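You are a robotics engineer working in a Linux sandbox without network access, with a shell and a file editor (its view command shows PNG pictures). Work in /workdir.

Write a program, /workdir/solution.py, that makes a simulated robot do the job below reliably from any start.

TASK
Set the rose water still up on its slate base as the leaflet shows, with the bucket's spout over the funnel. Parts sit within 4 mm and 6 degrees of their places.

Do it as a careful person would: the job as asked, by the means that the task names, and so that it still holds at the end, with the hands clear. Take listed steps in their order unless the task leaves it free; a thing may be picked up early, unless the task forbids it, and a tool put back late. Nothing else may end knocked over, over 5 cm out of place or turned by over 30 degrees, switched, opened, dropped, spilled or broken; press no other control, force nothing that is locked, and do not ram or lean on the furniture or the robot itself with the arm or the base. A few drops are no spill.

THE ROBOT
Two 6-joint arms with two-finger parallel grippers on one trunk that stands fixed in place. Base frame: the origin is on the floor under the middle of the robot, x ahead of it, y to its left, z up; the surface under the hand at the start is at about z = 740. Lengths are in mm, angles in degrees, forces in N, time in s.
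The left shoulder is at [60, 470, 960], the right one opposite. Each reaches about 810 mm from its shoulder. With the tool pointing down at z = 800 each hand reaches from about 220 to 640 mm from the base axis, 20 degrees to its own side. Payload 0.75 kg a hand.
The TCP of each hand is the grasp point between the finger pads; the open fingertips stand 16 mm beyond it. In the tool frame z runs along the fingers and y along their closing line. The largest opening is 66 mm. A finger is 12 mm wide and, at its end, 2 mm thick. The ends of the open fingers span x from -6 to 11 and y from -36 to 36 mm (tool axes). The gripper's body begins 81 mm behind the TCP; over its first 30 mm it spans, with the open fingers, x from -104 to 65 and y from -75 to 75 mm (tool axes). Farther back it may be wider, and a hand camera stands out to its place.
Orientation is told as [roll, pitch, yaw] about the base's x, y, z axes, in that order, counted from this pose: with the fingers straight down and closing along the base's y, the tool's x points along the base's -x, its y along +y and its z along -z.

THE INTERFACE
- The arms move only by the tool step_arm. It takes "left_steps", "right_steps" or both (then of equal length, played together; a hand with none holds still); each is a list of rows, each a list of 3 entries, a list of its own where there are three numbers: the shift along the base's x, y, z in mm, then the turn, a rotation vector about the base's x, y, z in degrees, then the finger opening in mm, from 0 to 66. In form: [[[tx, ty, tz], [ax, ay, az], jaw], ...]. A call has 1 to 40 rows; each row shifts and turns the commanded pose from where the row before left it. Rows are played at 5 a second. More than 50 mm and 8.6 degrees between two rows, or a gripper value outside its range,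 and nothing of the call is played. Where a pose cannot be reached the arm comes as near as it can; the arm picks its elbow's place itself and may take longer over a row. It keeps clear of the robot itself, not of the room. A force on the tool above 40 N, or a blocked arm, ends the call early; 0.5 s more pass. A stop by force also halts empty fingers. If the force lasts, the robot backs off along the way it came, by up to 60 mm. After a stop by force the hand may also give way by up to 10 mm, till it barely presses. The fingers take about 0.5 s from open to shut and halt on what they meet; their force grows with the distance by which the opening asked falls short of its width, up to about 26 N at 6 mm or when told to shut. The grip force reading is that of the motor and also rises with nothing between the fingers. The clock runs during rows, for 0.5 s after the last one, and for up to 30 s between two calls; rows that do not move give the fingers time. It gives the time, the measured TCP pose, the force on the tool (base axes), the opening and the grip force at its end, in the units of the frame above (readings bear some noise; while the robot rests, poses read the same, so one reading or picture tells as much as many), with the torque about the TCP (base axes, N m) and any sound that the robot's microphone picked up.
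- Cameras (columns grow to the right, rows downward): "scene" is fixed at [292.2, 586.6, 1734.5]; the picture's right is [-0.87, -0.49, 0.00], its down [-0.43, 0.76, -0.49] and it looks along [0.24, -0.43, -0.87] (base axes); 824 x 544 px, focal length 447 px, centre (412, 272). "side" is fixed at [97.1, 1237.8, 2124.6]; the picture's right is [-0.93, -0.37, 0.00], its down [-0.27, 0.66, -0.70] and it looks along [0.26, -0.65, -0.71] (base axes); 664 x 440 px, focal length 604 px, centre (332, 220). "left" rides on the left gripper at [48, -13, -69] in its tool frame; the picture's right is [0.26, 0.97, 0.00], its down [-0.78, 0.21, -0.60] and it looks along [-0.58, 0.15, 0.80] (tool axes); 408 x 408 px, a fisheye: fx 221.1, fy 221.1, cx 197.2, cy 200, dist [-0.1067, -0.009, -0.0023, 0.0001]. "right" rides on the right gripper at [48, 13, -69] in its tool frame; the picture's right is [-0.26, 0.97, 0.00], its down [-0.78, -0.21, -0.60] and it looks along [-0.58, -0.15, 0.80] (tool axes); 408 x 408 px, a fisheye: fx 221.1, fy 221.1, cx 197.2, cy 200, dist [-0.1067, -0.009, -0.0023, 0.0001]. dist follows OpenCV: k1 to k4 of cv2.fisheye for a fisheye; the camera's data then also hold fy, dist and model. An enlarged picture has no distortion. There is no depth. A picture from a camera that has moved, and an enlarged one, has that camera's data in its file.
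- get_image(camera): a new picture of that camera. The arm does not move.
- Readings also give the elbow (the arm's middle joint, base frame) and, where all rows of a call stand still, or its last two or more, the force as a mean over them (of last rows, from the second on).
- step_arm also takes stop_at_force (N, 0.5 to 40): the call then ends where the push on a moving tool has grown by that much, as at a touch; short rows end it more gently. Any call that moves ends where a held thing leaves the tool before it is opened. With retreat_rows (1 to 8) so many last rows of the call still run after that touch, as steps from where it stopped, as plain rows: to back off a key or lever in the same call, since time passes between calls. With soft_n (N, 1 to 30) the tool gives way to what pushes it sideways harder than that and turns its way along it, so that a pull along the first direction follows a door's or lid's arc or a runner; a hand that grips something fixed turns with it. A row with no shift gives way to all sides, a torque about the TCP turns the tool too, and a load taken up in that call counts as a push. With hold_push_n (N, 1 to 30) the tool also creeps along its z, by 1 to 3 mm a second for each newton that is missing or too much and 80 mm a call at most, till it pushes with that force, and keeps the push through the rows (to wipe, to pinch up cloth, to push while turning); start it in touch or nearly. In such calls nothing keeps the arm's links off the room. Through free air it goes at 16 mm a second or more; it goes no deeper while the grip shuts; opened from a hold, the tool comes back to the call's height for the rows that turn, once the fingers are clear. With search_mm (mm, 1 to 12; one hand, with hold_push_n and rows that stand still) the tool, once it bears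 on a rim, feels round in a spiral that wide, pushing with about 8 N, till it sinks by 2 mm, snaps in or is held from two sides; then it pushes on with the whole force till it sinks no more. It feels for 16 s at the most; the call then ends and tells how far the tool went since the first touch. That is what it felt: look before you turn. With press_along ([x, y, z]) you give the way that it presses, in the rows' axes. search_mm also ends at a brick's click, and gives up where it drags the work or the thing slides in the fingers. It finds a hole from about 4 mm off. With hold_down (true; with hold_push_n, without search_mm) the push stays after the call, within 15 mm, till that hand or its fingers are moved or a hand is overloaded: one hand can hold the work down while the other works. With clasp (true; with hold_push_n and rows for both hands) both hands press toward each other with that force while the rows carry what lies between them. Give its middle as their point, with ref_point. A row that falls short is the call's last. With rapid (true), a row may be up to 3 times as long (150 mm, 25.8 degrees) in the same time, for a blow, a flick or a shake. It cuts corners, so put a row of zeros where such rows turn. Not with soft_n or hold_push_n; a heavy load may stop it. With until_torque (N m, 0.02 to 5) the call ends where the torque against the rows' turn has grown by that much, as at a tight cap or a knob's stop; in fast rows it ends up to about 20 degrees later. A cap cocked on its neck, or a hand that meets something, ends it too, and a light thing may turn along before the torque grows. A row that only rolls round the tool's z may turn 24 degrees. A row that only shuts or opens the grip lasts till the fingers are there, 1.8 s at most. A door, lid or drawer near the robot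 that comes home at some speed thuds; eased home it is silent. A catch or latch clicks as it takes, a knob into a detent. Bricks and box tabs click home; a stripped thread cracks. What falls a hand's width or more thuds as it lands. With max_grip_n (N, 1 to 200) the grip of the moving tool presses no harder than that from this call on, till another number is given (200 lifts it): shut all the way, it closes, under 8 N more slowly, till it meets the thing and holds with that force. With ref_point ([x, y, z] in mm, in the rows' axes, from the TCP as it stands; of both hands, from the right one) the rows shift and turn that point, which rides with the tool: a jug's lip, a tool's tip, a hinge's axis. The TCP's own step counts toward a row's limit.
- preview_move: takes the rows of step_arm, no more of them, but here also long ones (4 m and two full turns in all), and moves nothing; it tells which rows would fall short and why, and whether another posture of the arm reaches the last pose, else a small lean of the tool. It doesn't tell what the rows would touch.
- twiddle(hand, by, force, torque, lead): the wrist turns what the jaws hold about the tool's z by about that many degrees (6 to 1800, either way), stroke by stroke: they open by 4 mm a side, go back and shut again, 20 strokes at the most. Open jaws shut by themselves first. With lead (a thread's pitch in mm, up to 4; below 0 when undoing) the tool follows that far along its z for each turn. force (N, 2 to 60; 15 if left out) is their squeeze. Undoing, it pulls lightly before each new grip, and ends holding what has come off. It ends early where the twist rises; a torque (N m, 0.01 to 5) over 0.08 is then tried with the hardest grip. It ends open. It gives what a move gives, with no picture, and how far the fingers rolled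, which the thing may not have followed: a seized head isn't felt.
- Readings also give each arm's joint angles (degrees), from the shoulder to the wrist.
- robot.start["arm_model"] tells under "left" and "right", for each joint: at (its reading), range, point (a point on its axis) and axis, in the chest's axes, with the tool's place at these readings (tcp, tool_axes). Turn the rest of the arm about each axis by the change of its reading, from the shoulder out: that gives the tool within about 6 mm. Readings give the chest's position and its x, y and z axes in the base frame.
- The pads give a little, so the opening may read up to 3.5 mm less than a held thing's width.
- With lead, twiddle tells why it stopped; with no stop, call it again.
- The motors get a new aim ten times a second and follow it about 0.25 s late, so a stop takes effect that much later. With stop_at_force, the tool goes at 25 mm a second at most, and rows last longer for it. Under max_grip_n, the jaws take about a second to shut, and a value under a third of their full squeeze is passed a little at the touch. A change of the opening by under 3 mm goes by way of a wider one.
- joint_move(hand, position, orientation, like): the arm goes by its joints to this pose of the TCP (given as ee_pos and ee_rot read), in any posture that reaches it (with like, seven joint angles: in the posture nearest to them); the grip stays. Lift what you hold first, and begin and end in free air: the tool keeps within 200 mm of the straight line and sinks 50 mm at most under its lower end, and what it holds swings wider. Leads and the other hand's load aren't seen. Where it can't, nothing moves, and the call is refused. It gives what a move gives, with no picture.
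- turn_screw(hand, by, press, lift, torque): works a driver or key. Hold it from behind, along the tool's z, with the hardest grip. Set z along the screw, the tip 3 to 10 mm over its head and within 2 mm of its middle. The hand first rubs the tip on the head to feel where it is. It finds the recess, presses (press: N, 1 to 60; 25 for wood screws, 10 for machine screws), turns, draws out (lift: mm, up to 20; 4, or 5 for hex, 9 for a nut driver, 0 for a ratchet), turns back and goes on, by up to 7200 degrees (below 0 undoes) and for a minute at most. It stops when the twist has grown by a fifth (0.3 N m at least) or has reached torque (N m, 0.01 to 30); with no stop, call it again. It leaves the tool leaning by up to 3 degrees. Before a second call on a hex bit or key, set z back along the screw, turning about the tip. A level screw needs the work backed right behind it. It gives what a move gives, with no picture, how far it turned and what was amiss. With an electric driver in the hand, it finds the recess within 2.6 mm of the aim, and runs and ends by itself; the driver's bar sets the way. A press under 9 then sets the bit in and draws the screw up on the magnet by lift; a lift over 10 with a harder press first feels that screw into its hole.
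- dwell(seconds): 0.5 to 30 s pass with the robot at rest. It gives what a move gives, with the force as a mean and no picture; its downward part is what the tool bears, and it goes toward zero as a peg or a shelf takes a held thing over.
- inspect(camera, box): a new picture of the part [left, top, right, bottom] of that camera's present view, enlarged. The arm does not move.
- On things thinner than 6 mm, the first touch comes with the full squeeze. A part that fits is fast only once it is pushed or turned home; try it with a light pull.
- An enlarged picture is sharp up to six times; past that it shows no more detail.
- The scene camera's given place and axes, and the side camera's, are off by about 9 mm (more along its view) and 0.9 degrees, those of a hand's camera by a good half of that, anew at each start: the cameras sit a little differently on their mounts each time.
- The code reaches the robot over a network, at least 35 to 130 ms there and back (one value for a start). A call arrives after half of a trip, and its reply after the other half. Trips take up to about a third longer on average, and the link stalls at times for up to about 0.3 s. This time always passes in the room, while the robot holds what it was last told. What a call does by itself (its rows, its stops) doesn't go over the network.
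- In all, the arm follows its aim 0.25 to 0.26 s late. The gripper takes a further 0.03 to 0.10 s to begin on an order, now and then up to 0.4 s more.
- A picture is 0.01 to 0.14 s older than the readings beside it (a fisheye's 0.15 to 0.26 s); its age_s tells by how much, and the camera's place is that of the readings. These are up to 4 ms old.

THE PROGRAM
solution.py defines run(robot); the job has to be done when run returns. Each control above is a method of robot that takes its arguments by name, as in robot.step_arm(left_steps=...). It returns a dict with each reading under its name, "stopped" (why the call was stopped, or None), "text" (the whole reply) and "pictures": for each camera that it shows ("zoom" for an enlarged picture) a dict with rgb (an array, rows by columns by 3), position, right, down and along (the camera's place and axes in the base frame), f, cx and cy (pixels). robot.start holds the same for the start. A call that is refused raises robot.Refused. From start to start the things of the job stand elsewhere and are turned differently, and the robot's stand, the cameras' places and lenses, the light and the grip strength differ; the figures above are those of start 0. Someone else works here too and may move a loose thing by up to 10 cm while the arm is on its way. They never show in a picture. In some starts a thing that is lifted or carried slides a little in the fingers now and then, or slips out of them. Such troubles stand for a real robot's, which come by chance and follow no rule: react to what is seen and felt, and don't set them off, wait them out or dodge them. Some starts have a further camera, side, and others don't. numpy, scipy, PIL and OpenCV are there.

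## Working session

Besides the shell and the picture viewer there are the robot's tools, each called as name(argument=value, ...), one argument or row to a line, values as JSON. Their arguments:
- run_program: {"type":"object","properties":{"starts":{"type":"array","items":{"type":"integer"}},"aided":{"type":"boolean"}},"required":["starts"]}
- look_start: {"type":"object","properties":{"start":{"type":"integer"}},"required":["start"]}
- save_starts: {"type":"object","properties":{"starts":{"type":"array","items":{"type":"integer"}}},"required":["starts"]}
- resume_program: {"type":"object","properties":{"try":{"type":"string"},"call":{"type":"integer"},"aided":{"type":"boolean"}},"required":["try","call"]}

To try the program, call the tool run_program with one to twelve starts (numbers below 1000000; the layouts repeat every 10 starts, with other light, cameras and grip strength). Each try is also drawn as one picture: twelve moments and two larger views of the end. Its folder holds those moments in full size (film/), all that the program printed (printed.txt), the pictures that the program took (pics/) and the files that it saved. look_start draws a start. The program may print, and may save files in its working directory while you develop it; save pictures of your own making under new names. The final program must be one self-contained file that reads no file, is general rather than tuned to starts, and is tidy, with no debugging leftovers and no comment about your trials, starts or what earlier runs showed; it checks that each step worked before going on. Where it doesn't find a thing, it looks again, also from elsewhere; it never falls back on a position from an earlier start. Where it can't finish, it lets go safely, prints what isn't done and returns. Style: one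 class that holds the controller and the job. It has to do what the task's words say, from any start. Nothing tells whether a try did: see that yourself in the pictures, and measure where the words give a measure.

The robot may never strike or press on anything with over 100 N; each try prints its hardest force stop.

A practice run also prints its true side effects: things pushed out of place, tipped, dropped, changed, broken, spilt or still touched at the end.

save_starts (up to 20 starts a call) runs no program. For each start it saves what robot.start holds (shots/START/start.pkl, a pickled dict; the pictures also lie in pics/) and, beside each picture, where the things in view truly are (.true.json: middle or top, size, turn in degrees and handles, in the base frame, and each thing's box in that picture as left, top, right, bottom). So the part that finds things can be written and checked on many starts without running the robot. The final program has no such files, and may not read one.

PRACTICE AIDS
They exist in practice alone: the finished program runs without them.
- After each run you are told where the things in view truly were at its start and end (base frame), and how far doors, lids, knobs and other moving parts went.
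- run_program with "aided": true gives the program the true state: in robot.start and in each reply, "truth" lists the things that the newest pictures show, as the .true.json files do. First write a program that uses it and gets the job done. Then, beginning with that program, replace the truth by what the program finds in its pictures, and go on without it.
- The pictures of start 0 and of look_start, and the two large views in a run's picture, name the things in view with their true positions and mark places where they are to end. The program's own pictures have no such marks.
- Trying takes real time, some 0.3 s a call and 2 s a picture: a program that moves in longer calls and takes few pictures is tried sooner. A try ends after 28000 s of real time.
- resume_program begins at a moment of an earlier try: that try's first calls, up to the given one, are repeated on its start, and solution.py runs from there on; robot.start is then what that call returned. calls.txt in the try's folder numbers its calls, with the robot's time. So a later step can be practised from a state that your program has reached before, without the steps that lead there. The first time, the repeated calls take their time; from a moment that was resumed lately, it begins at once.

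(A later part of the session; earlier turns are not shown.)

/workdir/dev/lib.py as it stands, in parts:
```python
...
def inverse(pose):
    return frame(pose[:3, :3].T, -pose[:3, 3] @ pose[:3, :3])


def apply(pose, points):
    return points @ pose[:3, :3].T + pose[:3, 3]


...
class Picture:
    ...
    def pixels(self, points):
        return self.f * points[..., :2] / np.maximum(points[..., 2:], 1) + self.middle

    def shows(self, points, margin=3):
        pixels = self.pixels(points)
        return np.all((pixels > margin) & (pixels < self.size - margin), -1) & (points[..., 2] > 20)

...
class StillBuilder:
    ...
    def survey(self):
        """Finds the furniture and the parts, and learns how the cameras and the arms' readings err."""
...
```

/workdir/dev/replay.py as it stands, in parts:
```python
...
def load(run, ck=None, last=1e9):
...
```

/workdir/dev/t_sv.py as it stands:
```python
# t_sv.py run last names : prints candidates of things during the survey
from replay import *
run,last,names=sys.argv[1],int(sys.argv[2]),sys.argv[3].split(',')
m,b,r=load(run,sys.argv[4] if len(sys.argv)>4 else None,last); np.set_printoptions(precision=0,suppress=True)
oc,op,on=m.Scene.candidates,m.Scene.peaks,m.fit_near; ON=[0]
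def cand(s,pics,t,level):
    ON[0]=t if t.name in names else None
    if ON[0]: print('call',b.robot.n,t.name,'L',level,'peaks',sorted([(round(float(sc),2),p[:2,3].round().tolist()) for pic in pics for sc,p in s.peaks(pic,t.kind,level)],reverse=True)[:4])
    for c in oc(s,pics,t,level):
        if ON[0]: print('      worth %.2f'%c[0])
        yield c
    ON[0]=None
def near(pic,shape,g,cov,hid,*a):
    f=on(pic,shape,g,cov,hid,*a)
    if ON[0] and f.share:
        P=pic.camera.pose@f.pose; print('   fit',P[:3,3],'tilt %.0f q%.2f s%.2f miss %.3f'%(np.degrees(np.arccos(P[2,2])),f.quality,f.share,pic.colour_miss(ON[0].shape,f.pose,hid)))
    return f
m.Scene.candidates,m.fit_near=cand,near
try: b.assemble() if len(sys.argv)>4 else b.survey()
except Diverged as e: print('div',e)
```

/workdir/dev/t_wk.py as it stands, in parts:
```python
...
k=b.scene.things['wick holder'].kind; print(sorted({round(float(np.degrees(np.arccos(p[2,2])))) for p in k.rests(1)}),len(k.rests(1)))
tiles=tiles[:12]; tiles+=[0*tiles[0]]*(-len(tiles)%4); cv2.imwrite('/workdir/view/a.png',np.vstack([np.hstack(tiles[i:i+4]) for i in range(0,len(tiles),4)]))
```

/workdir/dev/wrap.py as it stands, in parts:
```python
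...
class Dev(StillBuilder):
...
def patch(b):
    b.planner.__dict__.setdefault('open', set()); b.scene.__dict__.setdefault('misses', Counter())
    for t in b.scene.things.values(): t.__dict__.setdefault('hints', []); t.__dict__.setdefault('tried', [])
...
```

run_program(
  starts=[151,153,154,155,156,157,158,159,160,162,163,164],
)

```text
start 151: the program ran to its end; ended at 861 s after 537 calls; force stops 0; side effects: none; picture: runs/026_start151/film.png
truly, at the start (base frame, mm): slate still base middle [654.0, -107.0, 757.0], turned -6.0 degrees; spirit burner middle [505.0, 17.0, 752.0], turned 65.0 degrees; brass wick holder middle [355.0, 283.0, 762.0], turned 48.0 degrees; black pot stand middle [362.0, 435.0, 768.0], turned 126.0 degrees; copper pot middle [388.0, 3.0, 779.0], turned -19.0 degrees; sieve plate middle [453.0, 230.0, 762.0], turned -90.0 degrees; copper column middle [498.0, 460.0, 766.0], turned -1.0 degrees; rose petal basket middle [622.0, 62.0, 769.0], turned -111.0 degrees; onion dome middle [690.0, 349.0, 764.0], turned 112.0 degrees; rose water bottle middle [410.0, -359.0, 795.0], turned 128.0 degrees; drip funnel middle [703.0, -313.0, 761.0], turned 69.0 degrees; wooden pillar middle [772.0, -396.0, 808.0], turned -139.0 degrees; cooling bucket middle [523.0, -327.0, 790.0], turned -21.0 degrees; cooling coil middle [317.0, -374.0, 786.0], turned 104.0 degrees; arched steam pipe middle [417.0, -491.0, 768.0], turned 129.0 degrees; boiler parts board middle [490.0, 245.0, 748.0], turned -90.0 degrees
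truly, at the end (base frame, mm): slate still base middle [654.0, -107.0, 757.0], turned -6.0 degrees; spirit burner middle [563.0, -98.0, 770.0], turned 44.0 degrees; brass wick holder middle [563.0, -98.0, 784.0], turned 9.0 degrees; black pot stand middle [562.0, -98.0, 786.0], turned -37.0 degrees; copper pot middle [563.0, -98.0, 841.0], turned -41.0 degrees; sieve plate middle [562.0, -99.0, 877.0], turned 170.0 degrees; copper column middle [562.0, -99.0, 904.0], turned -163.0 degrees; rose petal basket middle [563.0, -100.0, 923.0], turned -137.0 degrees; onion dome middle [563.0, -99.0, 959.0], turned 90.0 degrees; rose water bottle middle [752.0, -117.0, 804.0], turned 30.0 degrees; drip funnel middle [752.0, -117.0, 851.0], turned 46.0 degrees; wooden pillar middle [682.0, -110.0, 826.0], turned -57.0 degrees; cooling bucket middle [704.0, -112.0, 924.0], turned -6.0 degrees; cooling coil middle [682.0, -110.0, 943.0], turned 29.0 degrees; arched steam pipe middle [622.0, -105.0, 1002.0], turned -5.0 degrees
survey 91s cpu 14 []
the wick holder needs another grip
The still is set up.
end 752s cpu 72 calls 537 seated 14

start 153: the program ran to its end; ended at 748 s after 490 calls; force stops 0; side effects: none; picture: runs/026_start153/film.png
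truly, at the start (base frame, mm): slate still base middle [513.0, -120.0, 757.0], turned -89.0 degrees; spirit burner middle [399.0, -165.0, 752.0], turned 167.0 degrees; brass wick holder middle [432.0, 212.0, 762.0], turned -114.0 degrees; black pot stand middle [400.0, 340.0, 775.0], turned -112.0 degrees; copper pot middle [451.0, 108.0, 788.0], turned -94.0 degrees; sieve plate middle [382.0, -42.0, 753.0], turned -56.0 degrees; copper column middle [547.0, 419.0, 766.0], turned 177.0 degrees; rose petal basket middle [584.0, 156.0, 778.0], turned 80.0 degrees; onion dome middle [492.0, 208.0, 780.0], turned -5.0 degrees; rose water bottle middle [743.0, -533.0, 786.0], turned 180.0 degrees; drip funnel middle [354.0, -346.0, 770.0], turned -73.0 degrees; wooden pillar middle [593.0, -629.0, 764.0], turned -7.0 degrees; cooling bucket middle [419.0, -542.0, 792.0], turned 141.0 degrees; cooling coil middle [374.0, -243.0, 786.0], turned 157.0 degrees; arched steam pipe middle [733.0, -263.0, 764.0], turned -130.0 degrees; cooler parts board middle [479.0, -437.0, 752.0], turned -88.0 degrees
truly, at the end (base frame, mm): slate still base middle [513.0, -120.0, 757.0], turned -89.0 degrees; spirit burner middle [512.0, -29.0, 770.0], turned 168.0 degrees; brass wick holder middle [512.0, -29.0, 784.0], turned 157.0 degrees; black pot stand middle [512.0, -29.0, 786.0], turned 78.0 degrees; copper pot middle [513.0, -29.0, 841.0], turned -91.0 degrees; sieve plate middle [513.0, -30.0, 877.0], turned -49.0 degrees; copper column middle [513.0, -30.0, 904.0], turned -1.0 degrees; rose petal basket middle [514.0, -30.0, 923.0], turned 10.0 degrees; onion dome middle [513.0, -30.0, 959.0], turned -119.0 degrees; rose water bottle middle [515.0, -221.0, 804.0],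 turned -152.0 degrees; drip funnel middle [516.0, -221.0, 851.0], turned -65.0 degrees; wooden pillar middle [514.0, -148.0, 826.0], turned -21.0 degrees; cooling bucket middle [514.0, -171.0, 924.0], turned -89.0 degrees; cooling coil middle [514.0, -149.0, 943.0], turned -63.0 degrees; arched steam pipe middle [514.0, -89.0, 1002.0], turned -90.0 degrees
survey 93s cpu 14 []
the right arm stopped in row 27 (right hand): the held thing left the tool; the commanded pose is now the measured one
The still is set up.
end 705s cpu 68 calls 490 seated 14

start 154: the program ran to its end; ended at 794 s after 509 calls; force stops 0; side effects: none; picture: runs/026_start154/film.png
truly, at the start (base frame, mm): slate still base middle [510.0, -70.0, 757.0], turned -90.0 degrees; spirit burner middle [663.0, -89.0, 752.0], turned -23.0 degrees; brass wick holder middle [428.0, 112.0, 753.0], turned -100.0 degrees; black pot stand middle [331.0, 305.0, 774.0], turned -36.0 degrees; copper pot middle [504.0, 261.0, 788.0], turned 27.0 degrees; sieve plate middle [383.0, 60.0, 753.0], turned -9.0 degrees; copper column middle [493.0, 365.0, 785.0], turned 81.0 degrees; rose petal basket middle [376.0, 459.0, 769.0], turned -95.0 degrees; onion dome middle [617.0, 267.0, 780.0], turned -41.0 degrees; rose water bottle middle [453.0, -265.0, 795.0], turned -62.0 degrees; drip funnel middle [471.0, -381.0, 770.0], turned -116.0 degrees; wooden pillar middle [624.0, -596.0, 764.0], turned -1.0 degrees; cooling bucket middle [712.0, -288.0, 764.0], turned 70.0 degrees; cooling coil middle [349.0, -34.0, 786.0], turned 91.0 degrees; arched steam pipe middle [406.0, -108.0, 764.0], turned -98.0 degrees; boiler parts board middle [490.0, 245.0, 748.0], turned -90.0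 degrees
truly, at the end (base frame, mm): slate still base middle [510.0, -70.0, 757.0], turned -90.0 degrees; spirit burner middle [511.0, 22.0, 770.0], turned 8.0 degrees; brass wick holder middle [510.0, 22.0, 784.0], turned -94.0 degrees; black pot stand middle [511.0, 22.0, 786.0], turned 97.0 degrees; copper pot middle [511.0, 21.0, 841.0], turned 28.0 degrees; sieve plate middle [510.0, 21.0, 877.0], turned -10.0 degrees; copper column middle [511.0, 21.0, 904.0], turned 74.0 degrees; rose petal basket middle [511.0, 20.0, 923.0], turned 5.0 degrees; onion dome middle [511.0, 21.0, 959.0], turned -63.0 degrees; rose water bottle middle [510.0, -171.0, 804.0], turned -61.0 degrees; drip funnel middle [511.0, -171.0, 851.0], turned -91.0 degrees; wooden pillar middle [511.0, -98.0, 826.0], turned 41.0 degrees; cooling bucket middle [510.0, -121.0, 924.0], turned -89.0 degrees; cooling coil middle [510.0, -97.0, 943.0], turned 69.0 degrees; arched steam pipe middle [511.0, -38.0, 1002.0], turned -90.0 degrees
survey 101s cpu 15 []
The still is set up.
end 708s cpu 82 calls 509 seated 14

start 155: the program ran to its end; ended at 989 s after 693 calls; force stops 0; side effects: none; picture: runs/026_start155/film.png
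truly, at the start (base frame, mm): slate still base middle [450.0, -104.0, 757.0], turned 4.0 degrees; spirit burner middle [343.0, 241.0, 761.0], turned 29.0 degrees; brass wick holder middle [351.0, 362.0, 748.0], turned -68.0 degrees; black pot stand middle [560.0, 151.0, 777.0], turned -65.0 degrees; copper pot middle [425.0, 130.0, 788.0], turned -90.0 degrees; sieve plate middle [477.0, 277.0, 762.0], turned 0.0 degrees; copper column middle [415.0, 427.0, 776.0], turned 115.0 degrees; rose petal basket middle [369.0, 20.0, 769.0], turned -63.0 degrees; onion dome middle [517.0, 34.0, 771.0], turned -6.0 degrees; rose water bottle middle [523.0, -502.0, 795.0], turned 60.0 degrees; drip funnel middle [624.0, -633.0, 761.0], turned 39.0 degrees; wooden pillar middle [370.0, -642.0, 808.0], turned 123.0 degrees; cooling bucket middle [338.0, -424.0, 790.0], turned 54.0 degrees; cooling coil middle [472.0, -245.0, 786.0], turned 121.0 degrees; arched steam pipe middle [329.0, -243.0, 764.0], turned -39.0 degrees; boiler parts board middle [440.0, 195.0, 748.0], turned -90.0 degrees
truly, at the end (base frame, mm): slate still base middle [450.0, -104.0, 757.0], turned 4.0 degrees; spirit burner middle [358.0, -110.0, 770.0], turned 138.0 degrees; brass wick holder middle [359.0, -111.0, 784.0], turned 98.0 degrees; black pot stand middle [359.0, -110.0, 786.0], turned -86.0 degrees; copper pot middle [359.0, -110.0, 841.0], turned -101.0 degrees; sieve plate middle [360.0, -111.0, 877.0], turned 100.0 degrees; copper column middle [360.0, -110.0, 904.0], turned -173.0 degrees; rose petal basket middle [360.0, -110.0, 923.0], turned -69.0 degrees; onion dome middle [359.0, -110.0, 959.0], turned -5.0 degrees; rose water bottle middle [550.0, -98.0, 804.0], turned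 61.0 degrees; drip funnel middle [550.0, -98.0, 851.0], turned 88.0 degrees; wooden pillar middle [478.0, -102.0, 826.0], turned -164.0 degrees; cooling bucket middle [501.0, -101.0, 924.0], turned 3.0 degrees; cooling coil middle [479.0, -102.0, 943.0], turned 114.0 degrees; arched steam pipe middle [419.0, -106.0, 1002.0], turned 4.0 degrees; cooler parts board middle [440.0, -435.0, 752.0], turned -90.0 degrees
survey 158s cpu 33 ['bucket [ -2.1 -42.3   0.6] t0/0', 'pipe [ 79.2 834.1   0.4] t12/0']
the right arm stopped in row 10 (right hand): the held thing left the tool; the commanded pose is now the measured one
the pipe is not where it was
the pipe is not where it was
the right arm stopped in row 11 (right hand): the held thing left the tool; the commanded pose is now the measured one
The still is set up.
end 933s cpu 135 calls 693 seated 14

start 156: the program ran to its end; ended at 962 s after 586 calls; force stops 0; side effects: none; picture: runs/026_start156/film.png
truly, at the start (base frame, mm): slate still base middle [583.0, -78.0, 757.0], turned 173.0 degrees; spirit burner middle [555.0, 208.0, 761.0], turned 158.0 degrees; brass wick holder middle [310.0, 66.0, 753.0], turned 124.0 degrees; black pot stand middle [479.0, 487.0, 768.0], turned 60.0 degrees; copper pot middle [524.0, 353.0, 788.0], turned -73.0 degrees; sieve plate middle [307.0, 482.0, 753.0], turned 29.0 degrees; copper column middle [503.0, 52.0, 776.0], turned -11.0 degrees; rose petal basket middle [329.0, 335.0, 778.0], turned 13.0 degrees; onion dome middle [580.0, 62.0, 771.0], turned -3.0 degrees; rose water bottle middle [333.0, -113.0, 786.0], turned -47.0 degrees; drip funnel middle [306.0, -458.0, 753.0], turned 108.0 degrees; wooden pillar middle [637.0, -265.0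, 808.0], turned -57.0 degrees; cooling bucket middle [443.0, -217.0, 790.0], turned -2.0 degrees; cooling coil middle [665.0, -374.0, 786.0], turned 80.0 degrees; arched steam pipe middle [318.0, -317.0, 768.0], turned -37.0 degrees; boiler parts board middle [440.0, 295.0, 748.0], turned -90.0 degrees
truly, at the end (base frame, mm): slate still base middle [583.0, -78.0, 757.0], turned 173.0 degrees; spirit burner middle [675.0, -89.0, 770.0], turned 63.0 degrees; brass wick holder middle [675.0, -89.0, 784.0], turned 41.0 degrees; black pot stand middle [675.0, -89.0, 786.0], turned 30.0 degrees; copper pot middle [675.0, -88.0, 841.0], turned -102.0 degrees; sieve plate middle [675.0, -88.0, 877.0], turned -112.0 degrees; copper column middle [675.0, -89.0, 904.0], turned -36.0 degrees; rose petal basket middle [676.0, -88.0, 923.0], turned -104.0 degrees; onion dome middle [676.0, -89.0, 959.0], turned -7.0 degrees; rose water bottle middle [485.0, -66.0, 804.0], turned -38.0 degrees; drip funnel middle [485.0, -66.0, 851.0], turned -13.0 degrees; wooden pillar middle [556.0, -74.0, 826.0], turned -30.0 degrees; cooling bucket middle [534.0, -72.0, 924.0], turned 173.0 degrees; cooling coil middle [557.0, -74.0, 943.0], turned 170.0 degrees; arched steam pipe middle [617.0, -82.0, 1002.0], turned 173.0 degrees; boiler parts board middle [440.0, 295.0, 748.0], turned -90.0 degrees
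survey 90s cpu 12 []
the pot is not where it was
The still is set up.
end 822s cpu 86 calls 586 seated 14

start 157: the program ran to its end; ended at 682 s after 498 calls; force stops 0; side effects: none; picture: runs/026_start157/film.png
truly, at the start (base frame, mm): slate still base middle [488.0, -5.0, 757.0], turned -13.0 degrees; spirit burner middle [467.0, 375.0, 761.0], turned -5.0 degrees; brass wick holder middle [495.0, 448.0, 753.0], turned -69.0 degrees; black pot stand middle [594.0, 282.0, 777.0], turned 71.0 degrees; copper pot middle [443.0, 167.0, 788.0], turned -177.0 degrees; sieve plate middle [536.0, 151.0, 762.0], turned -137.0 degrees; copper column middle [615.0, 170.0, 785.0], turned 100.0 degrees; rose petal basket middle [518.0, 300.0, 778.0], turned -87.0 degrees; onion dome middle [621.0, 479.0, 771.0], turned -113.0 degrees; rose water bottle middle [316.0, -286.0, 786.0], turned -86.0 degrees; drip funnel middle [368.0, -160.0, 761.0], turned -83.0 degrees; wooden pillar middle [692.0, -175.0, 808.0], turned -167.0 degrees; cooling bucket middle [605.0, -435.0, 790.0], turned -169.0 degrees; cooling coil middle [490.0, -165.0, 786.0], turned 118.0 degrees; arched steam pipe middle [420.0, -275.0, 768.0], turned 98.0 degrees; cooler parts board middle [494.0, -352.0, 752.0], turned -91.0 degrees
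truly, at the end (base frame, mm): slate still base middle [488.0, -5.0, 757.0], turned -13.0 degrees; spirit burner middle [399.0, 15.0, 770.0], turned -50.0 degrees; brass wick holder middle [399.0, 15.0, 784.0], turned -120.0 degrees; black pot stand middle [399.0, 15.0, 786.0], turned 39.0 degrees; copper pot middle [399.0, 16.0, 841.0], turned 171.0 degrees; sieve plate middle [399.0, 15.0, 877.0], turned -165.0 degrees; copper column middle [400.0, 15.0, 904.0], turned 83.0 degrees; rose petal basket middle [400.0, 15.0, 923.0], turned -126.0 degrees; onion dome middle [399.0, 15.0, 959.0], turned -179.0 degrees; rose water bottle middle [585.0, -27.0, 804.0], turned 112.0 degrees; drip funnel middle [586.0, -28.0, 851.0], turned -66.0 degrees; wooden pillar middle [515.0, -12.0, 826.0], turned -133.0 degrees; cooling bucket middle [537.0, -17.0, 924.0], turned -13.0 degrees; cooling coil middle [516.0, -12.0, 943.0], turned 127.0 degrees; arched steam pipe middle [458.0, 2.0, 1002.0], turned -13.0 degrees
survey 111s cpu 20 []
the coil is not where it was
The still is set up.
end 698s cpu 74 calls 498 seated 14

start 158: the program ran to its end; ended at 977 s after 624 calls; force stops 0; side effects: none; picture: runs/026_start158/film.png
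truly, at the start (base frame, mm): slate still base middle [641.0, 129.0, 757.0], turned -1.0 degrees; spirit burner middle [358.0, 401.0, 761.0], turned -105.0 degrees; brass wick holder middle [671.0, 393.0, 753.0], turned 1.0 degrees; black pot stand middle [328.0, 523.0, 774.0], turned -117.0 degrees; copper pot middle [318.0, 292.0, 782.0], turned 0.0 degrees; sieve plate middle [392.0, 189.0, 753.0], turned 133.0 degrees; copper column middle [476.0, 418.0, 785.0], turned -18.0 degrees; rose petal basket middle [490.0, 266.0, 769.0], turned -169.0 degrees; onion dome middle [464.0, 576.0, 780.0], turned -156.0 degrees; rose water bottle middle [479.0, -393.0, 786.0], turned -13.0 degrees; drip funnel middle [501.0, -271.0, 770.0], turned -156.0 degrees; wooden pillar middle [702.0, -389.0, 808.0], turned 33.0 degrees; cooling bucket middle [616.0, -104.0, 790.0], turned 51.0 degrees; cooling coil middle [634.0, 10.0, 786.0], turned -145.0 degrees; arched steam pipe middle [411.0, -133.0, 773.0], turned -23.0 degrees; cooler parts board middle [473.0, -174.0, 752.0], turned -90.0 degrees
truly, at the end (base frame, mm): slate still base middle [641.0, 129.0, 757.0], turned -1.0 degrees; spirit burner middle [549.0, 130.0, 770.0], turned -166.0 degrees; black pot stand middle [549.0, 130.0, 786.0], turned -68.0 degrees; copper pot middle [549.0, 130.0, 841.0], turned -157.0 degrees; sieve plate middle [549.0, 130.0, 877.0], turned 132.0 degrees; copper column middle [549.0, 129.0, 904.0], turned -44.0 degrees; rose petal basket middle [550.0, 129.0, 923.0], turned -169.0 degrees; onion dome middle [549.0, 129.0, 959.0], turned -63.0 degrees; rose water bottle middle [741.0, 128.0, 804.0], turned -17.0 degrees; drip funnel middle [740.0, 128.0, 851.0], turned -43.0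 degrees; wooden pillar middle [669.0, 129.0, 826.0], turned -7.0 degrees; cooling bucket middle [692.0, 130.0, 924.0], turned 1.0 degrees; cooling coil middle [670.0, 129.0, 943.0], turned -140.0 degrees; arched steam pipe middle [610.0, 129.0, 1002.0], turned 0.0 degrees
survey 103s cpu 13 ['cooler board [-28.7  -4.2   0.5] t0/0', 'funnel [ 4.4 -4.8  0.8] t10/0']
The still is set up.
end 882s cpu 91 calls 624 seated 14

start 159: the program ran to its end; ended at 660 s after 450 calls; force stops 0; side effects: none; picture: runs/026_start159/film.png
truly, at the start (base frame, mm): slate still base middle [460.0, -20.0, 757.0], turned -90.0 degrees; spirit burner middle [299.0, 0.0, 752.0], turned -125.0 degrees; brass wick holder middle [289.0, 480.0, 753.0], turned 126.0 degrees; black pot stand middle [355.0, 416.0, 777.0], turned -115.0 degrees; copper pot middle [626.0, -25.0, 779.0], turned -74.0 degrees; sieve plate middle [519.0, 433.0, 759.0], turned 156.0 degrees; copper column middle [590.0, 113.0, 776.0], turned -42.0 degrees; rose petal basket middle [534.0, 271.0, 778.0], turned -40.0 degrees; onion dome middle [341.0, 98.0, 771.0], turned 73.0 degrees; rose water bottle middle [638.0, -128.0, 786.0], turned 100.0 degrees; drip funnel middle [291.0, -484.0, 761.0], turned 19.0 degrees; wooden pillar middle [427.0, -514.0, 808.0], turned -14.0 degrees; cooling bucket middle [546.0, -295.0, 790.0], turned 73.0 degrees; cooling coil middle [331.0, -125.0, 786.0], turned -10.0 degrees; arched steam pipe middle [330.0, -335.0, 768.0], turned 19.0 degrees; boiler parts board middle [440.0, 295.0, 748.0], turned -90.0 degrees
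truly, at the end (base frame, mm): slate still base middle [460.0, -20.0, 757.0], turned -90.0 degrees; spirit burner middle [460.0, 73.0, 770.0], turned -110.0 degrees; brass wick holder middle [460.0, 73.0, 784.0], turned 81.0 degrees; black pot stand middle [459.0, 72.0, 786.0], turned -151.0 degrees; copper pot middle [460.0, 73.0, 841.0], turned -66.0 degrees; sieve plate middle [460.0, 73.0, 877.0], turned 96.0 degrees; copper column middle [459.0, 73.0, 904.0], turned -36.0 degrees; rose petal basket middle [460.0, 72.0, 923.0], turned -54.0 degrees; onion dome middle [459.0, 72.0, 959.0], turned 79.0 degrees; rose water bottle middle [461.0, -119.0, 804.0], turned 103.0 degrees; drip funnel middle [460.0, -120.0, 851.0], turned 74.0 degrees; wooden pillar middle [460.0, -48.0, 826.0], turned 31.0 degrees; cooling bucket middle [460.0, -71.0, 924.0], turned -90.0 degrees; cooling coil middle [460.0, -49.0, 943.0], turned 5.0 degrees; arched steam pipe middle [460.0, 12.0, 1002.0], turned -90.0 degrees; boiler parts board middle [440.0, 295.0, 748.0], turned -90.0 degrees
survey 111s cpu 16 []
The still is set up.
end 624s cpu 65 calls 450 seated 14

start 160: the program ran to its end; ended at 672 s after 473 calls; force stops 0; side effects: none; picture: runs/026_start160/film.png
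truly, at the start (base frame, mm): slate still base middle [510.0, -20.0, 757.0], turned -90.0 degrees; spirit burner middle [366.0, 314.0, 761.0], turned 114.0 degrees; brass wick holder middle [391.0, 88.0, 753.0], turned 150.0 degrees; black pot stand middle [506.0, 487.0, 768.0], turned 179.0 degrees; copper pot middle [527.0, 209.0, 788.0], turned -71.0 degrees; sieve plate middle [625.0, 261.0, 760.0], turned -4.0 degrees; copper column middle [446.0, 367.0, 785.0], turned -76.0 degrees; rose petal basket middle [604.0, 353.0, 778.0], turned 134.0 degrees; onion dome middle [635.0, 62.0, 771.0], turned -4.0 degrees; rose water bottle middle [579.0, -359.0, 795.0], turned 155.0 degrees; drip funnel middle [618.0, -244.0, 770.0], turned -120.0 degrees; wooden pillar middle [616.0, -510.0, 808.0], turned -138.0 degrees; cooling bucket middle [498.0, -234.0, 790.0], turned 25.0 degrees; cooling coil middle [678.0, -70.0, 786.0], turned 141.0 degrees; arched steam pipe middle [472.0, -403.0, 773.0], turned 102.0 degrees; boiler parts board middle [471.0, 294.0, 748.0], turned -90.0 degrees
truly, at the end (base frame, mm): slate still base middle [510.0, -20.0, 757.0], turned -90.0 degrees; spirit burner middle [511.0, 72.0, 770.0], turned 64.0 degrees; brass wick holder middle [511.0, 72.0, 784.0], turned 152.0 degrees; black pot stand middle [510.0, 72.0, 786.0], turned 127.0 degrees; copper pot middle [511.0, 72.0, 841.0], turned -79.0 degrees; sieve plate middle [511.0, 71.0, 877.0], turned -28.0 degrees; copper column middle [511.0, 72.0, 904.0], turned -108.0 degrees; rose petal basket middle [512.0, 71.0, 923.0], turned 113.0 degrees; onion dome middle [511.0, 71.0, 959.0], turned -33.0 degrees; rose water bottle middle [510.0, -119.0, 804.0], turned -173.0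 degrees; drip funnel middle [510.0, -120.0, 851.0], turned -96.0 degrees; wooden pillar middle [510.0, -48.0, 826.0], turned -100.0 degrees; cooling bucket middle [510.0, -71.0, 924.0], turned -90.0 degrees; cooling coil middle [511.0, -48.0, 943.0], turned 141.0 degrees; arched steam pipe middle [511.0, 12.0, 1002.0], turned -90.0 degrees
survey 91s cpu 13 []
the burner is not where it was
The still is set up.
end 668s cpu 69 calls 473 seated 14

start 162: the program ran to its end; ended at 848 s after 541 calls; force stops 0; side effects: none; picture: runs/026_start162/film.png
truly, at the start (base frame, mm): slate still base middle [537.0, -17.0, 757.0], turned 85.0 degrees; spirit burner middle [355.0, -149.0, 752.0], turned 59.0 degrees; brass wick holder middle [607.0, 277.0, 753.0], turned -34.0 degrees; black pot stand middle [284.0, 412.0, 773.0], turned 30.0 degrees; copper pot middle [425.0, 230.0, 788.0], turned -90.0 degrees; sieve plate middle [306.0, 120.0, 753.0], turned -49.0 degrees; copper column middle [581.0, 460.0, 776.0], turned 148.0 degrees; rose petal basket middle [379.0, 437.0, 774.0], turned -164.0 degrees; onion dome middle [639.0, 209.0, 769.0], turned -76.0 degrees; rose water bottle middle [433.0, -340.0, 795.0], turned 12.0 degrees; drip funnel middle [304.0, -291.0, 770.0], turned -115.0 degrees; wooden pillar middle [579.0, -393.0, 817.0], turned 150.0 degrees; cooling bucket middle [313.0, -529.0, 764.0], turned -172.0 degrees; cooling coil middle [567.0, -511.0, 786.0], turned 112.0 degrees; arched steam pipe middle [367.0, -2.0, 764.0], turned -144.0 degrees; cooler parts board middle [444.0, -323.0, 752.0], turned -90.0 degrees
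truly, at the end (base frame, mm): slate still base middle [537.0, -17.0, 757.0], turned 85.0 degrees; spirit burner middle [528.0, -108.0, 770.0], turned 42.0 degrees; brass wick holder middle [528.0, -107.0, 784.0], turned -110.0 degrees; black pot stand middle [529.0, -109.0, 786.0], turned 157.0 degrees; copper pot middle [529.0, -109.0, 841.0], turned -25.0 degrees; sieve plate middle [529.0, -109.0, 877.0], turned -99.0 degrees; copper column middle [529.0, -110.0, 904.0], turned 155.0 degrees; rose petal basket middle [528.0, -111.0, 923.0], turned 30.0 degrees; onion dome middle [528.0, -110.0, 959.0], turned -63.0 degrees; rose water bottle middle [546.0, 83.0, 804.0], turned -66.0 degrees; drip funnel middle [546.0, 83.0, 851.0], turned 97.0 degrees; wooden pillar middle [539.0, 12.0, 826.0], turned 63.0 degrees; cooling bucket middle [542.0, 34.0, 924.0], turned 84.0 degrees; cooling coil middle [539.0, 10.0, 943.0], turned 68.0 degrees; arched steam pipe middle [534.0, -50.0, 1002.0], turned -95.0 degrees
survey 124s cpu 21 []
the burner is not where it was
The still is set up.
end 768s cpu 80 calls 541 seated 14

start 163: the program ran to its end; ended at 710 s after 482 calls; force stops 0; side effects: none; picture: runs/026_start163/film.png
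truly, at the start (base frame, mm): slate still base middle [513.0, -120.0, 757.0], turned -89.0 degrees; spirit burner middle [399.0, -165.0, 752.0], turned 167.0 degrees; brass wick holder middle [432.0, 212.0, 762.0], turned -114.0 degrees; black pot stand middle [400.0, 340.0, 775.0], turned -112.0 degrees; copper pot middle [451.0, 108.0, 788.0], turned -94.0 degrees; sieve plate middle [382.0, -42.0, 753.0], turned -56.0 degrees; copper column middle [547.0, 419.0, 766.0], turned 177.0 degrees; rose petal basket middle [584.0, 156.0, 778.0], turned 80.0 degrees; onion dome middle [492.0, 208.0, 780.0], turned -5.0 degrees; rose water bottle middle [743.0, -533.0, 786.0], turned 180.0 degrees; drip funnel middle [354.0, -346.0, 770.0], turned -73.0 degrees; wooden pillar middle [593.0, -629.0, 764.0], turned -7.0 degrees; cooling bucket middle [419.0, -542.0, 792.0], turned 141.0 degrees; cooling coil middle [374.0, -243.0, 786.0], turned 157.0 degrees; arched steam pipe middle [733.0, -263.0, 764.0], turned -130.0 degrees; cooler parts board middle [479.0, -437.0, 752.0], turned -88.0 degrees
truly, at the end (base frame, mm): slate still base middle [513.0, -120.0, 757.0], turned -89.0 degrees; spirit burner middle [513.0, -28.0, 770.0], turned 158.0 degrees; brass wick holder middle [513.0, -28.0, 784.0], turned 171.0 degrees; black pot stand middle [513.0, -28.0, 786.0], turned 83.0 degrees; copper pot middle [513.0, -29.0, 841.0], turned -92.0 degrees; sieve plate middle [513.0, -29.0, 877.0], turned -55.0 degrees; copper column middle [514.0, -29.0, 904.0], turned 0.0 degrees; rose petal basket middle [514.0, -30.0, 923.0], turned -13.0 degrees; onion dome middle [514.0, -29.0, 959.0], turned -117.0 degrees; rose water bottle middle [515.0, -220.0, 804.0],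 turned -143.0 degrees; drip funnel middle [515.0, -221.0, 851.0], turned -73.0 degrees; wooden pillar middle [515.0, -149.0, 826.0], turned -21.0 degrees; cooling bucket middle [515.0, -171.0, 924.0], turned -89.0 degrees; cooling coil middle [515.0, -148.0, 943.0], turned -63.0 degrees; arched steam pipe middle [515.0, -89.0, 1002.0], turned -89.0 degrees
survey 97s cpu 14 []
the basket is not where it was
The still is set up.
end 669s cpu 68 calls 482 seated 14

start 164: the program ran to its end; ended at 760 s after 487 calls; force stops 0; side effects: none; picture: runs/026_start164/film.png
truly, at the start (base frame, mm): slate still base middle [510.0, -70.0, 757.0], turned -90.0 degrees; spirit burner middle [663.0, -89.0, 752.0], turned -23.0 degrees; brass wick holder middle [428.0, 112.0, 753.0], turned -100.0 degrees; black pot stand middle [331.0, 305.0, 774.0], turned -36.0 degrees; copper pot middle [504.0, 261.0, 788.0], turned 27.0 degrees; sieve plate middle [383.0, 60.0, 753.0], turned -9.0 degrees; copper column middle [493.0, 365.0, 785.0], turned 81.0 degrees; rose petal basket middle [376.0, 459.0, 769.0], turned -95.0 degrees; onion dome middle [617.0, 267.0, 780.0], turned -41.0 degrees; rose water bottle middle [453.0, -265.0, 795.0], turned -62.0 degrees; drip funnel middle [471.0, -381.0, 770.0], turned -116.0 degrees; wooden pillar middle [624.0, -596.0, 764.0], turned -1.0 degrees; cooling bucket middle [712.0, -288.0, 764.0], turned 70.0 degrees; cooling coil middle [349.0, -34.0, 786.0], turned 91.0 degrees; arched steam pipe middle [406.0, -108.0, 764.0], turned -98.0 degrees; boiler parts board middle [490.0, 245.0, 748.0], turned -90.0 degrees
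truly, at the end (base frame, mm): slate still base middle [510.0, -70.0, 757.0], turned -90.0 degrees; spirit burner middle [510.0, 23.0, 770.0], turned 16.0 degrees; brass wick holder middle [510.0, 23.0, 784.0], turned -88.0 degrees; black pot stand middle [510.0, 22.0, 786.0], turned 97.0 degrees; copper pot middle [511.0, 21.0, 841.0], turned 22.0 degrees; sieve plate middle [510.0, 21.0, 877.0], turned 34.0 degrees; copper column middle [511.0, 21.0, 904.0], turned 77.0 degrees; rose petal basket middle [512.0, 21.0, 923.0], turned -3.0 degrees; onion dome middle [511.0, 22.0, 959.0], turned -75.0 degrees; rose water bottle middle [510.0, -170.0, 804.0], turned -63.0 degrees; drip funnel middle [510.0, -170.0, 851.0], turned -98.0 degrees; wooden pillar middle [510.0, -98.0, 826.0], turned 51.0 degrees; cooling bucket middle [510.0, -121.0, 924.0], turned -90.0 degrees; cooling coil middle [511.0, -97.0, 943.0], turned 70.0 degrees; arched steam pipe middle [511.0, -38.0, 1002.0], turned -90.0 degrees
survey 95s cpu 14 []
The still is set up.
end 729s cpu 78 calls 487 seated 14
```

```bash
cd /workdir; export OMP_NUM_THREADS=1 OPENBLAS_NUM_THREADS=1; grep -E 'found pipe|TROUBLE|PICK pipe' runs/026_start155/log.txt | cut -c1-140; cd dev; for r in 026_start155 025_start147 026_start162; do echo == $r; python t_sv.py $r 11 pipe | cut -c1-150 | head -8; done
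```

```text
  71/ 15 >> found pipe L0 [426.1 597.  764.3] tilt 5 q0.57 -> True 0.50
 170/ 35 >> found pipe L0 [390.4 551.7 766.3] tilt 3 q0.57 -> True 0.49
 491/ 64 >> TROUBLE the right arm stopped in row 10 (right hand): the held thing left the tool; the commanded pose is now the measured one
 492/ 64 >> TROUBLE the bottle left the fingers
 702/ 81 >> PICK pipe left width 12 tilt -75 cost 0.0 at [381.7 537.6 772.4] q [  5.2  45.7  87.4  10.3  97.  122.8]
 707/ 81 >> TROUBLE the pipe is not where it was
 732/ 85 >> found pipe L2 [530.6 484.3 759.5] tilt 51 q0.45 -> False 0.45
 733/ 85 >> found pipe L2 [492.1 484.4 759.5] tilt 50 q0.46 -> False 0.46
 734/ 85 >> found pipe L0 [393.5 553.4 765.1] tilt 2 q0.55 -> True 0.47
 736/ 86 >> PICK pipe left width 12 tilt -75 cost 0.0 at [392.9 552.5 764.8] q [  5.1  45.4  87.7  14.   93.  118.3]
 740/ 86 >> TROUBLE the pipe is not where it was
 765/ 90 >> found pipe L2 [527.7 484.8 758.8] tilt 50 q0.47 -> False 0.47
 766/ 90 >> found pipe L2 [497.3 479.  763.8] tilt 52 q0.47 -> False 0.47
 800/104 >> found pipe L2 [507.3 482.  761.2] tilt 50 q0.47 -> False 0.47
 801/104 >> found pipe L2 [527.4 484.8 758.8] tilt 50 q0.45 -> False 0.45
 842/118 >> found pipe L0 [ 335.8 -246.2  758. ] tilt 5 q0.78 -> True 0.86
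 844/119 >> PICK pipe right width 12 tilt -90 cost 0.0 at [ 334.2 -244.2  763.2] q [ 38.4  16.4 130.8   6.1  20.   70.8]
 855/119 >> TROUBLE the right arm stopped in row 11 (right hand): the held thing left the tool; the commanded pose is now the measured one
 855/119 >> TROUBLE the pipe left the fingers
 883/127 >> found pipe L1 [ 330.8 -260.7  747.1] tilt 89 q0.61 -> True 0.82
 884/127 >> PICK pipe right width 12 tilt -120 cost 2.4 at [ 330.  -261.4  746.8] q [ 27.4  37.5 102.4  21.3  64.8  36.8]
== 026_start155
call 11 pipe L 0 peaks [(0.38, [786.0, -259.0]), (0.34, [558.0, -334.0]), (0.33, [759.0, -268.0]), (0.33, [338.0, -247.0])]
   fit [594. 637. 738.] tilt 12 q0.32 s1.00 miss 0.100
   fit [ 332. -469.  743.] tilt 8 q0.17 s0.67 miss 0.170
   fit [472. 536. 746.] tilt 5 q0.27 s1.00 miss 0.082
   fit [529. 605. 748.] tilt 9 q0.23 s1.00 miss 0.098
div (12, 'inspect')
== 025_start147
call 11 pipe L 0 peaks [(0.47, [266.0, -298.0]), (0.43, [278.0, -349.0]), (0.41, [287.0, -385.0]), (0.31, [293.0, -412.0])]
   fit [ 261. -257.  799.] tilt 54 q0.14 s1.00 miss 0.234
   fit [ 280. -348.  743.] tilt 6 q0.26 s1.00 miss 0.239
   fit [ 286. -382.  738.] tilt 8 q0.26 s1.00 miss 0.237
   fit [ 294. -407.  730.] tilt 15 q0.24 s1.00 miss 0.235
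div (12, 'inspect')
== 026_start162
call 11 pipe L 0 peaks [(0.46, [371.0, 3.0]), (0.27, [473.0, 442.0]), (0.26, [543.0, 616.0]), (0.26, [365.0, -520.0])]
   fit [371.   4. 744.] tilt 1 q0.81 s1.00 miss 0.002
      worth 4.33
div (12, 'inspect')
```

```bash
cd /workdir/dev; export OMP_NUM_THREADS=1 OPENBLAS_NUM_THREADS=1; cat > t_crop.py <<'E'
# t_crop.py last run:x,y,z ... : crops of survey pictures around points
from replay import *
tiles=[]
for arg in sys.argv[2:]:
    run,pts=arg.split(':'); pts=[np.array([[float(v) for v in p.split(',')]]) for p in pts.split('/')]
    m,b,r=load(run,None,int(sys.argv[1])); pics=[]; oph=m.Dev.photograph
    def ph(s,name,box,patch=None):
        p=oph(s,name,box,patch)
        if patch is not None and patch[1][0]<200: pics.append((p,p.camera.pose.copy()))
        return p
    m.Dev.photograph=ph
    try: b.survey()
    except Diverged: pass
    for pt in pts:
        done=set()
        for p,pose in pics:
            c=m.apply(m.inverse(pose),pt)
            if p.shows(c,50)[0] and p.camera not in done:
                done.add(p.camera); x,y=p.pixels(c)[0]; h=int(110*p.f/c[0,2]); im=cv2.resize(cv2.getRectSubPix(p.rgb[:,:,::-1].copy(),(2*h,2*h),(float(x),float(y))),(330,330),interpolation=cv2.INTER_CUBIC); cv2.putText(im,run[9:]+' '+p.tag,(3,14),0,.5,(0,0,255)); tiles.append(im)
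tiles+=[0*tiles[0]]*(-len(tiles)%3); cv2.imwrite('/workdir/view/a.png',np.vstack([np.hstack(tiles[i:i+3]) for i in range(0,len(tiles),3)]))
E
python t_crop.py 36 026_start155:335,-245,765/392,552,765 025_start147:430,-275,770 026_start157:425,-275,770
```

```text
(no output)
```

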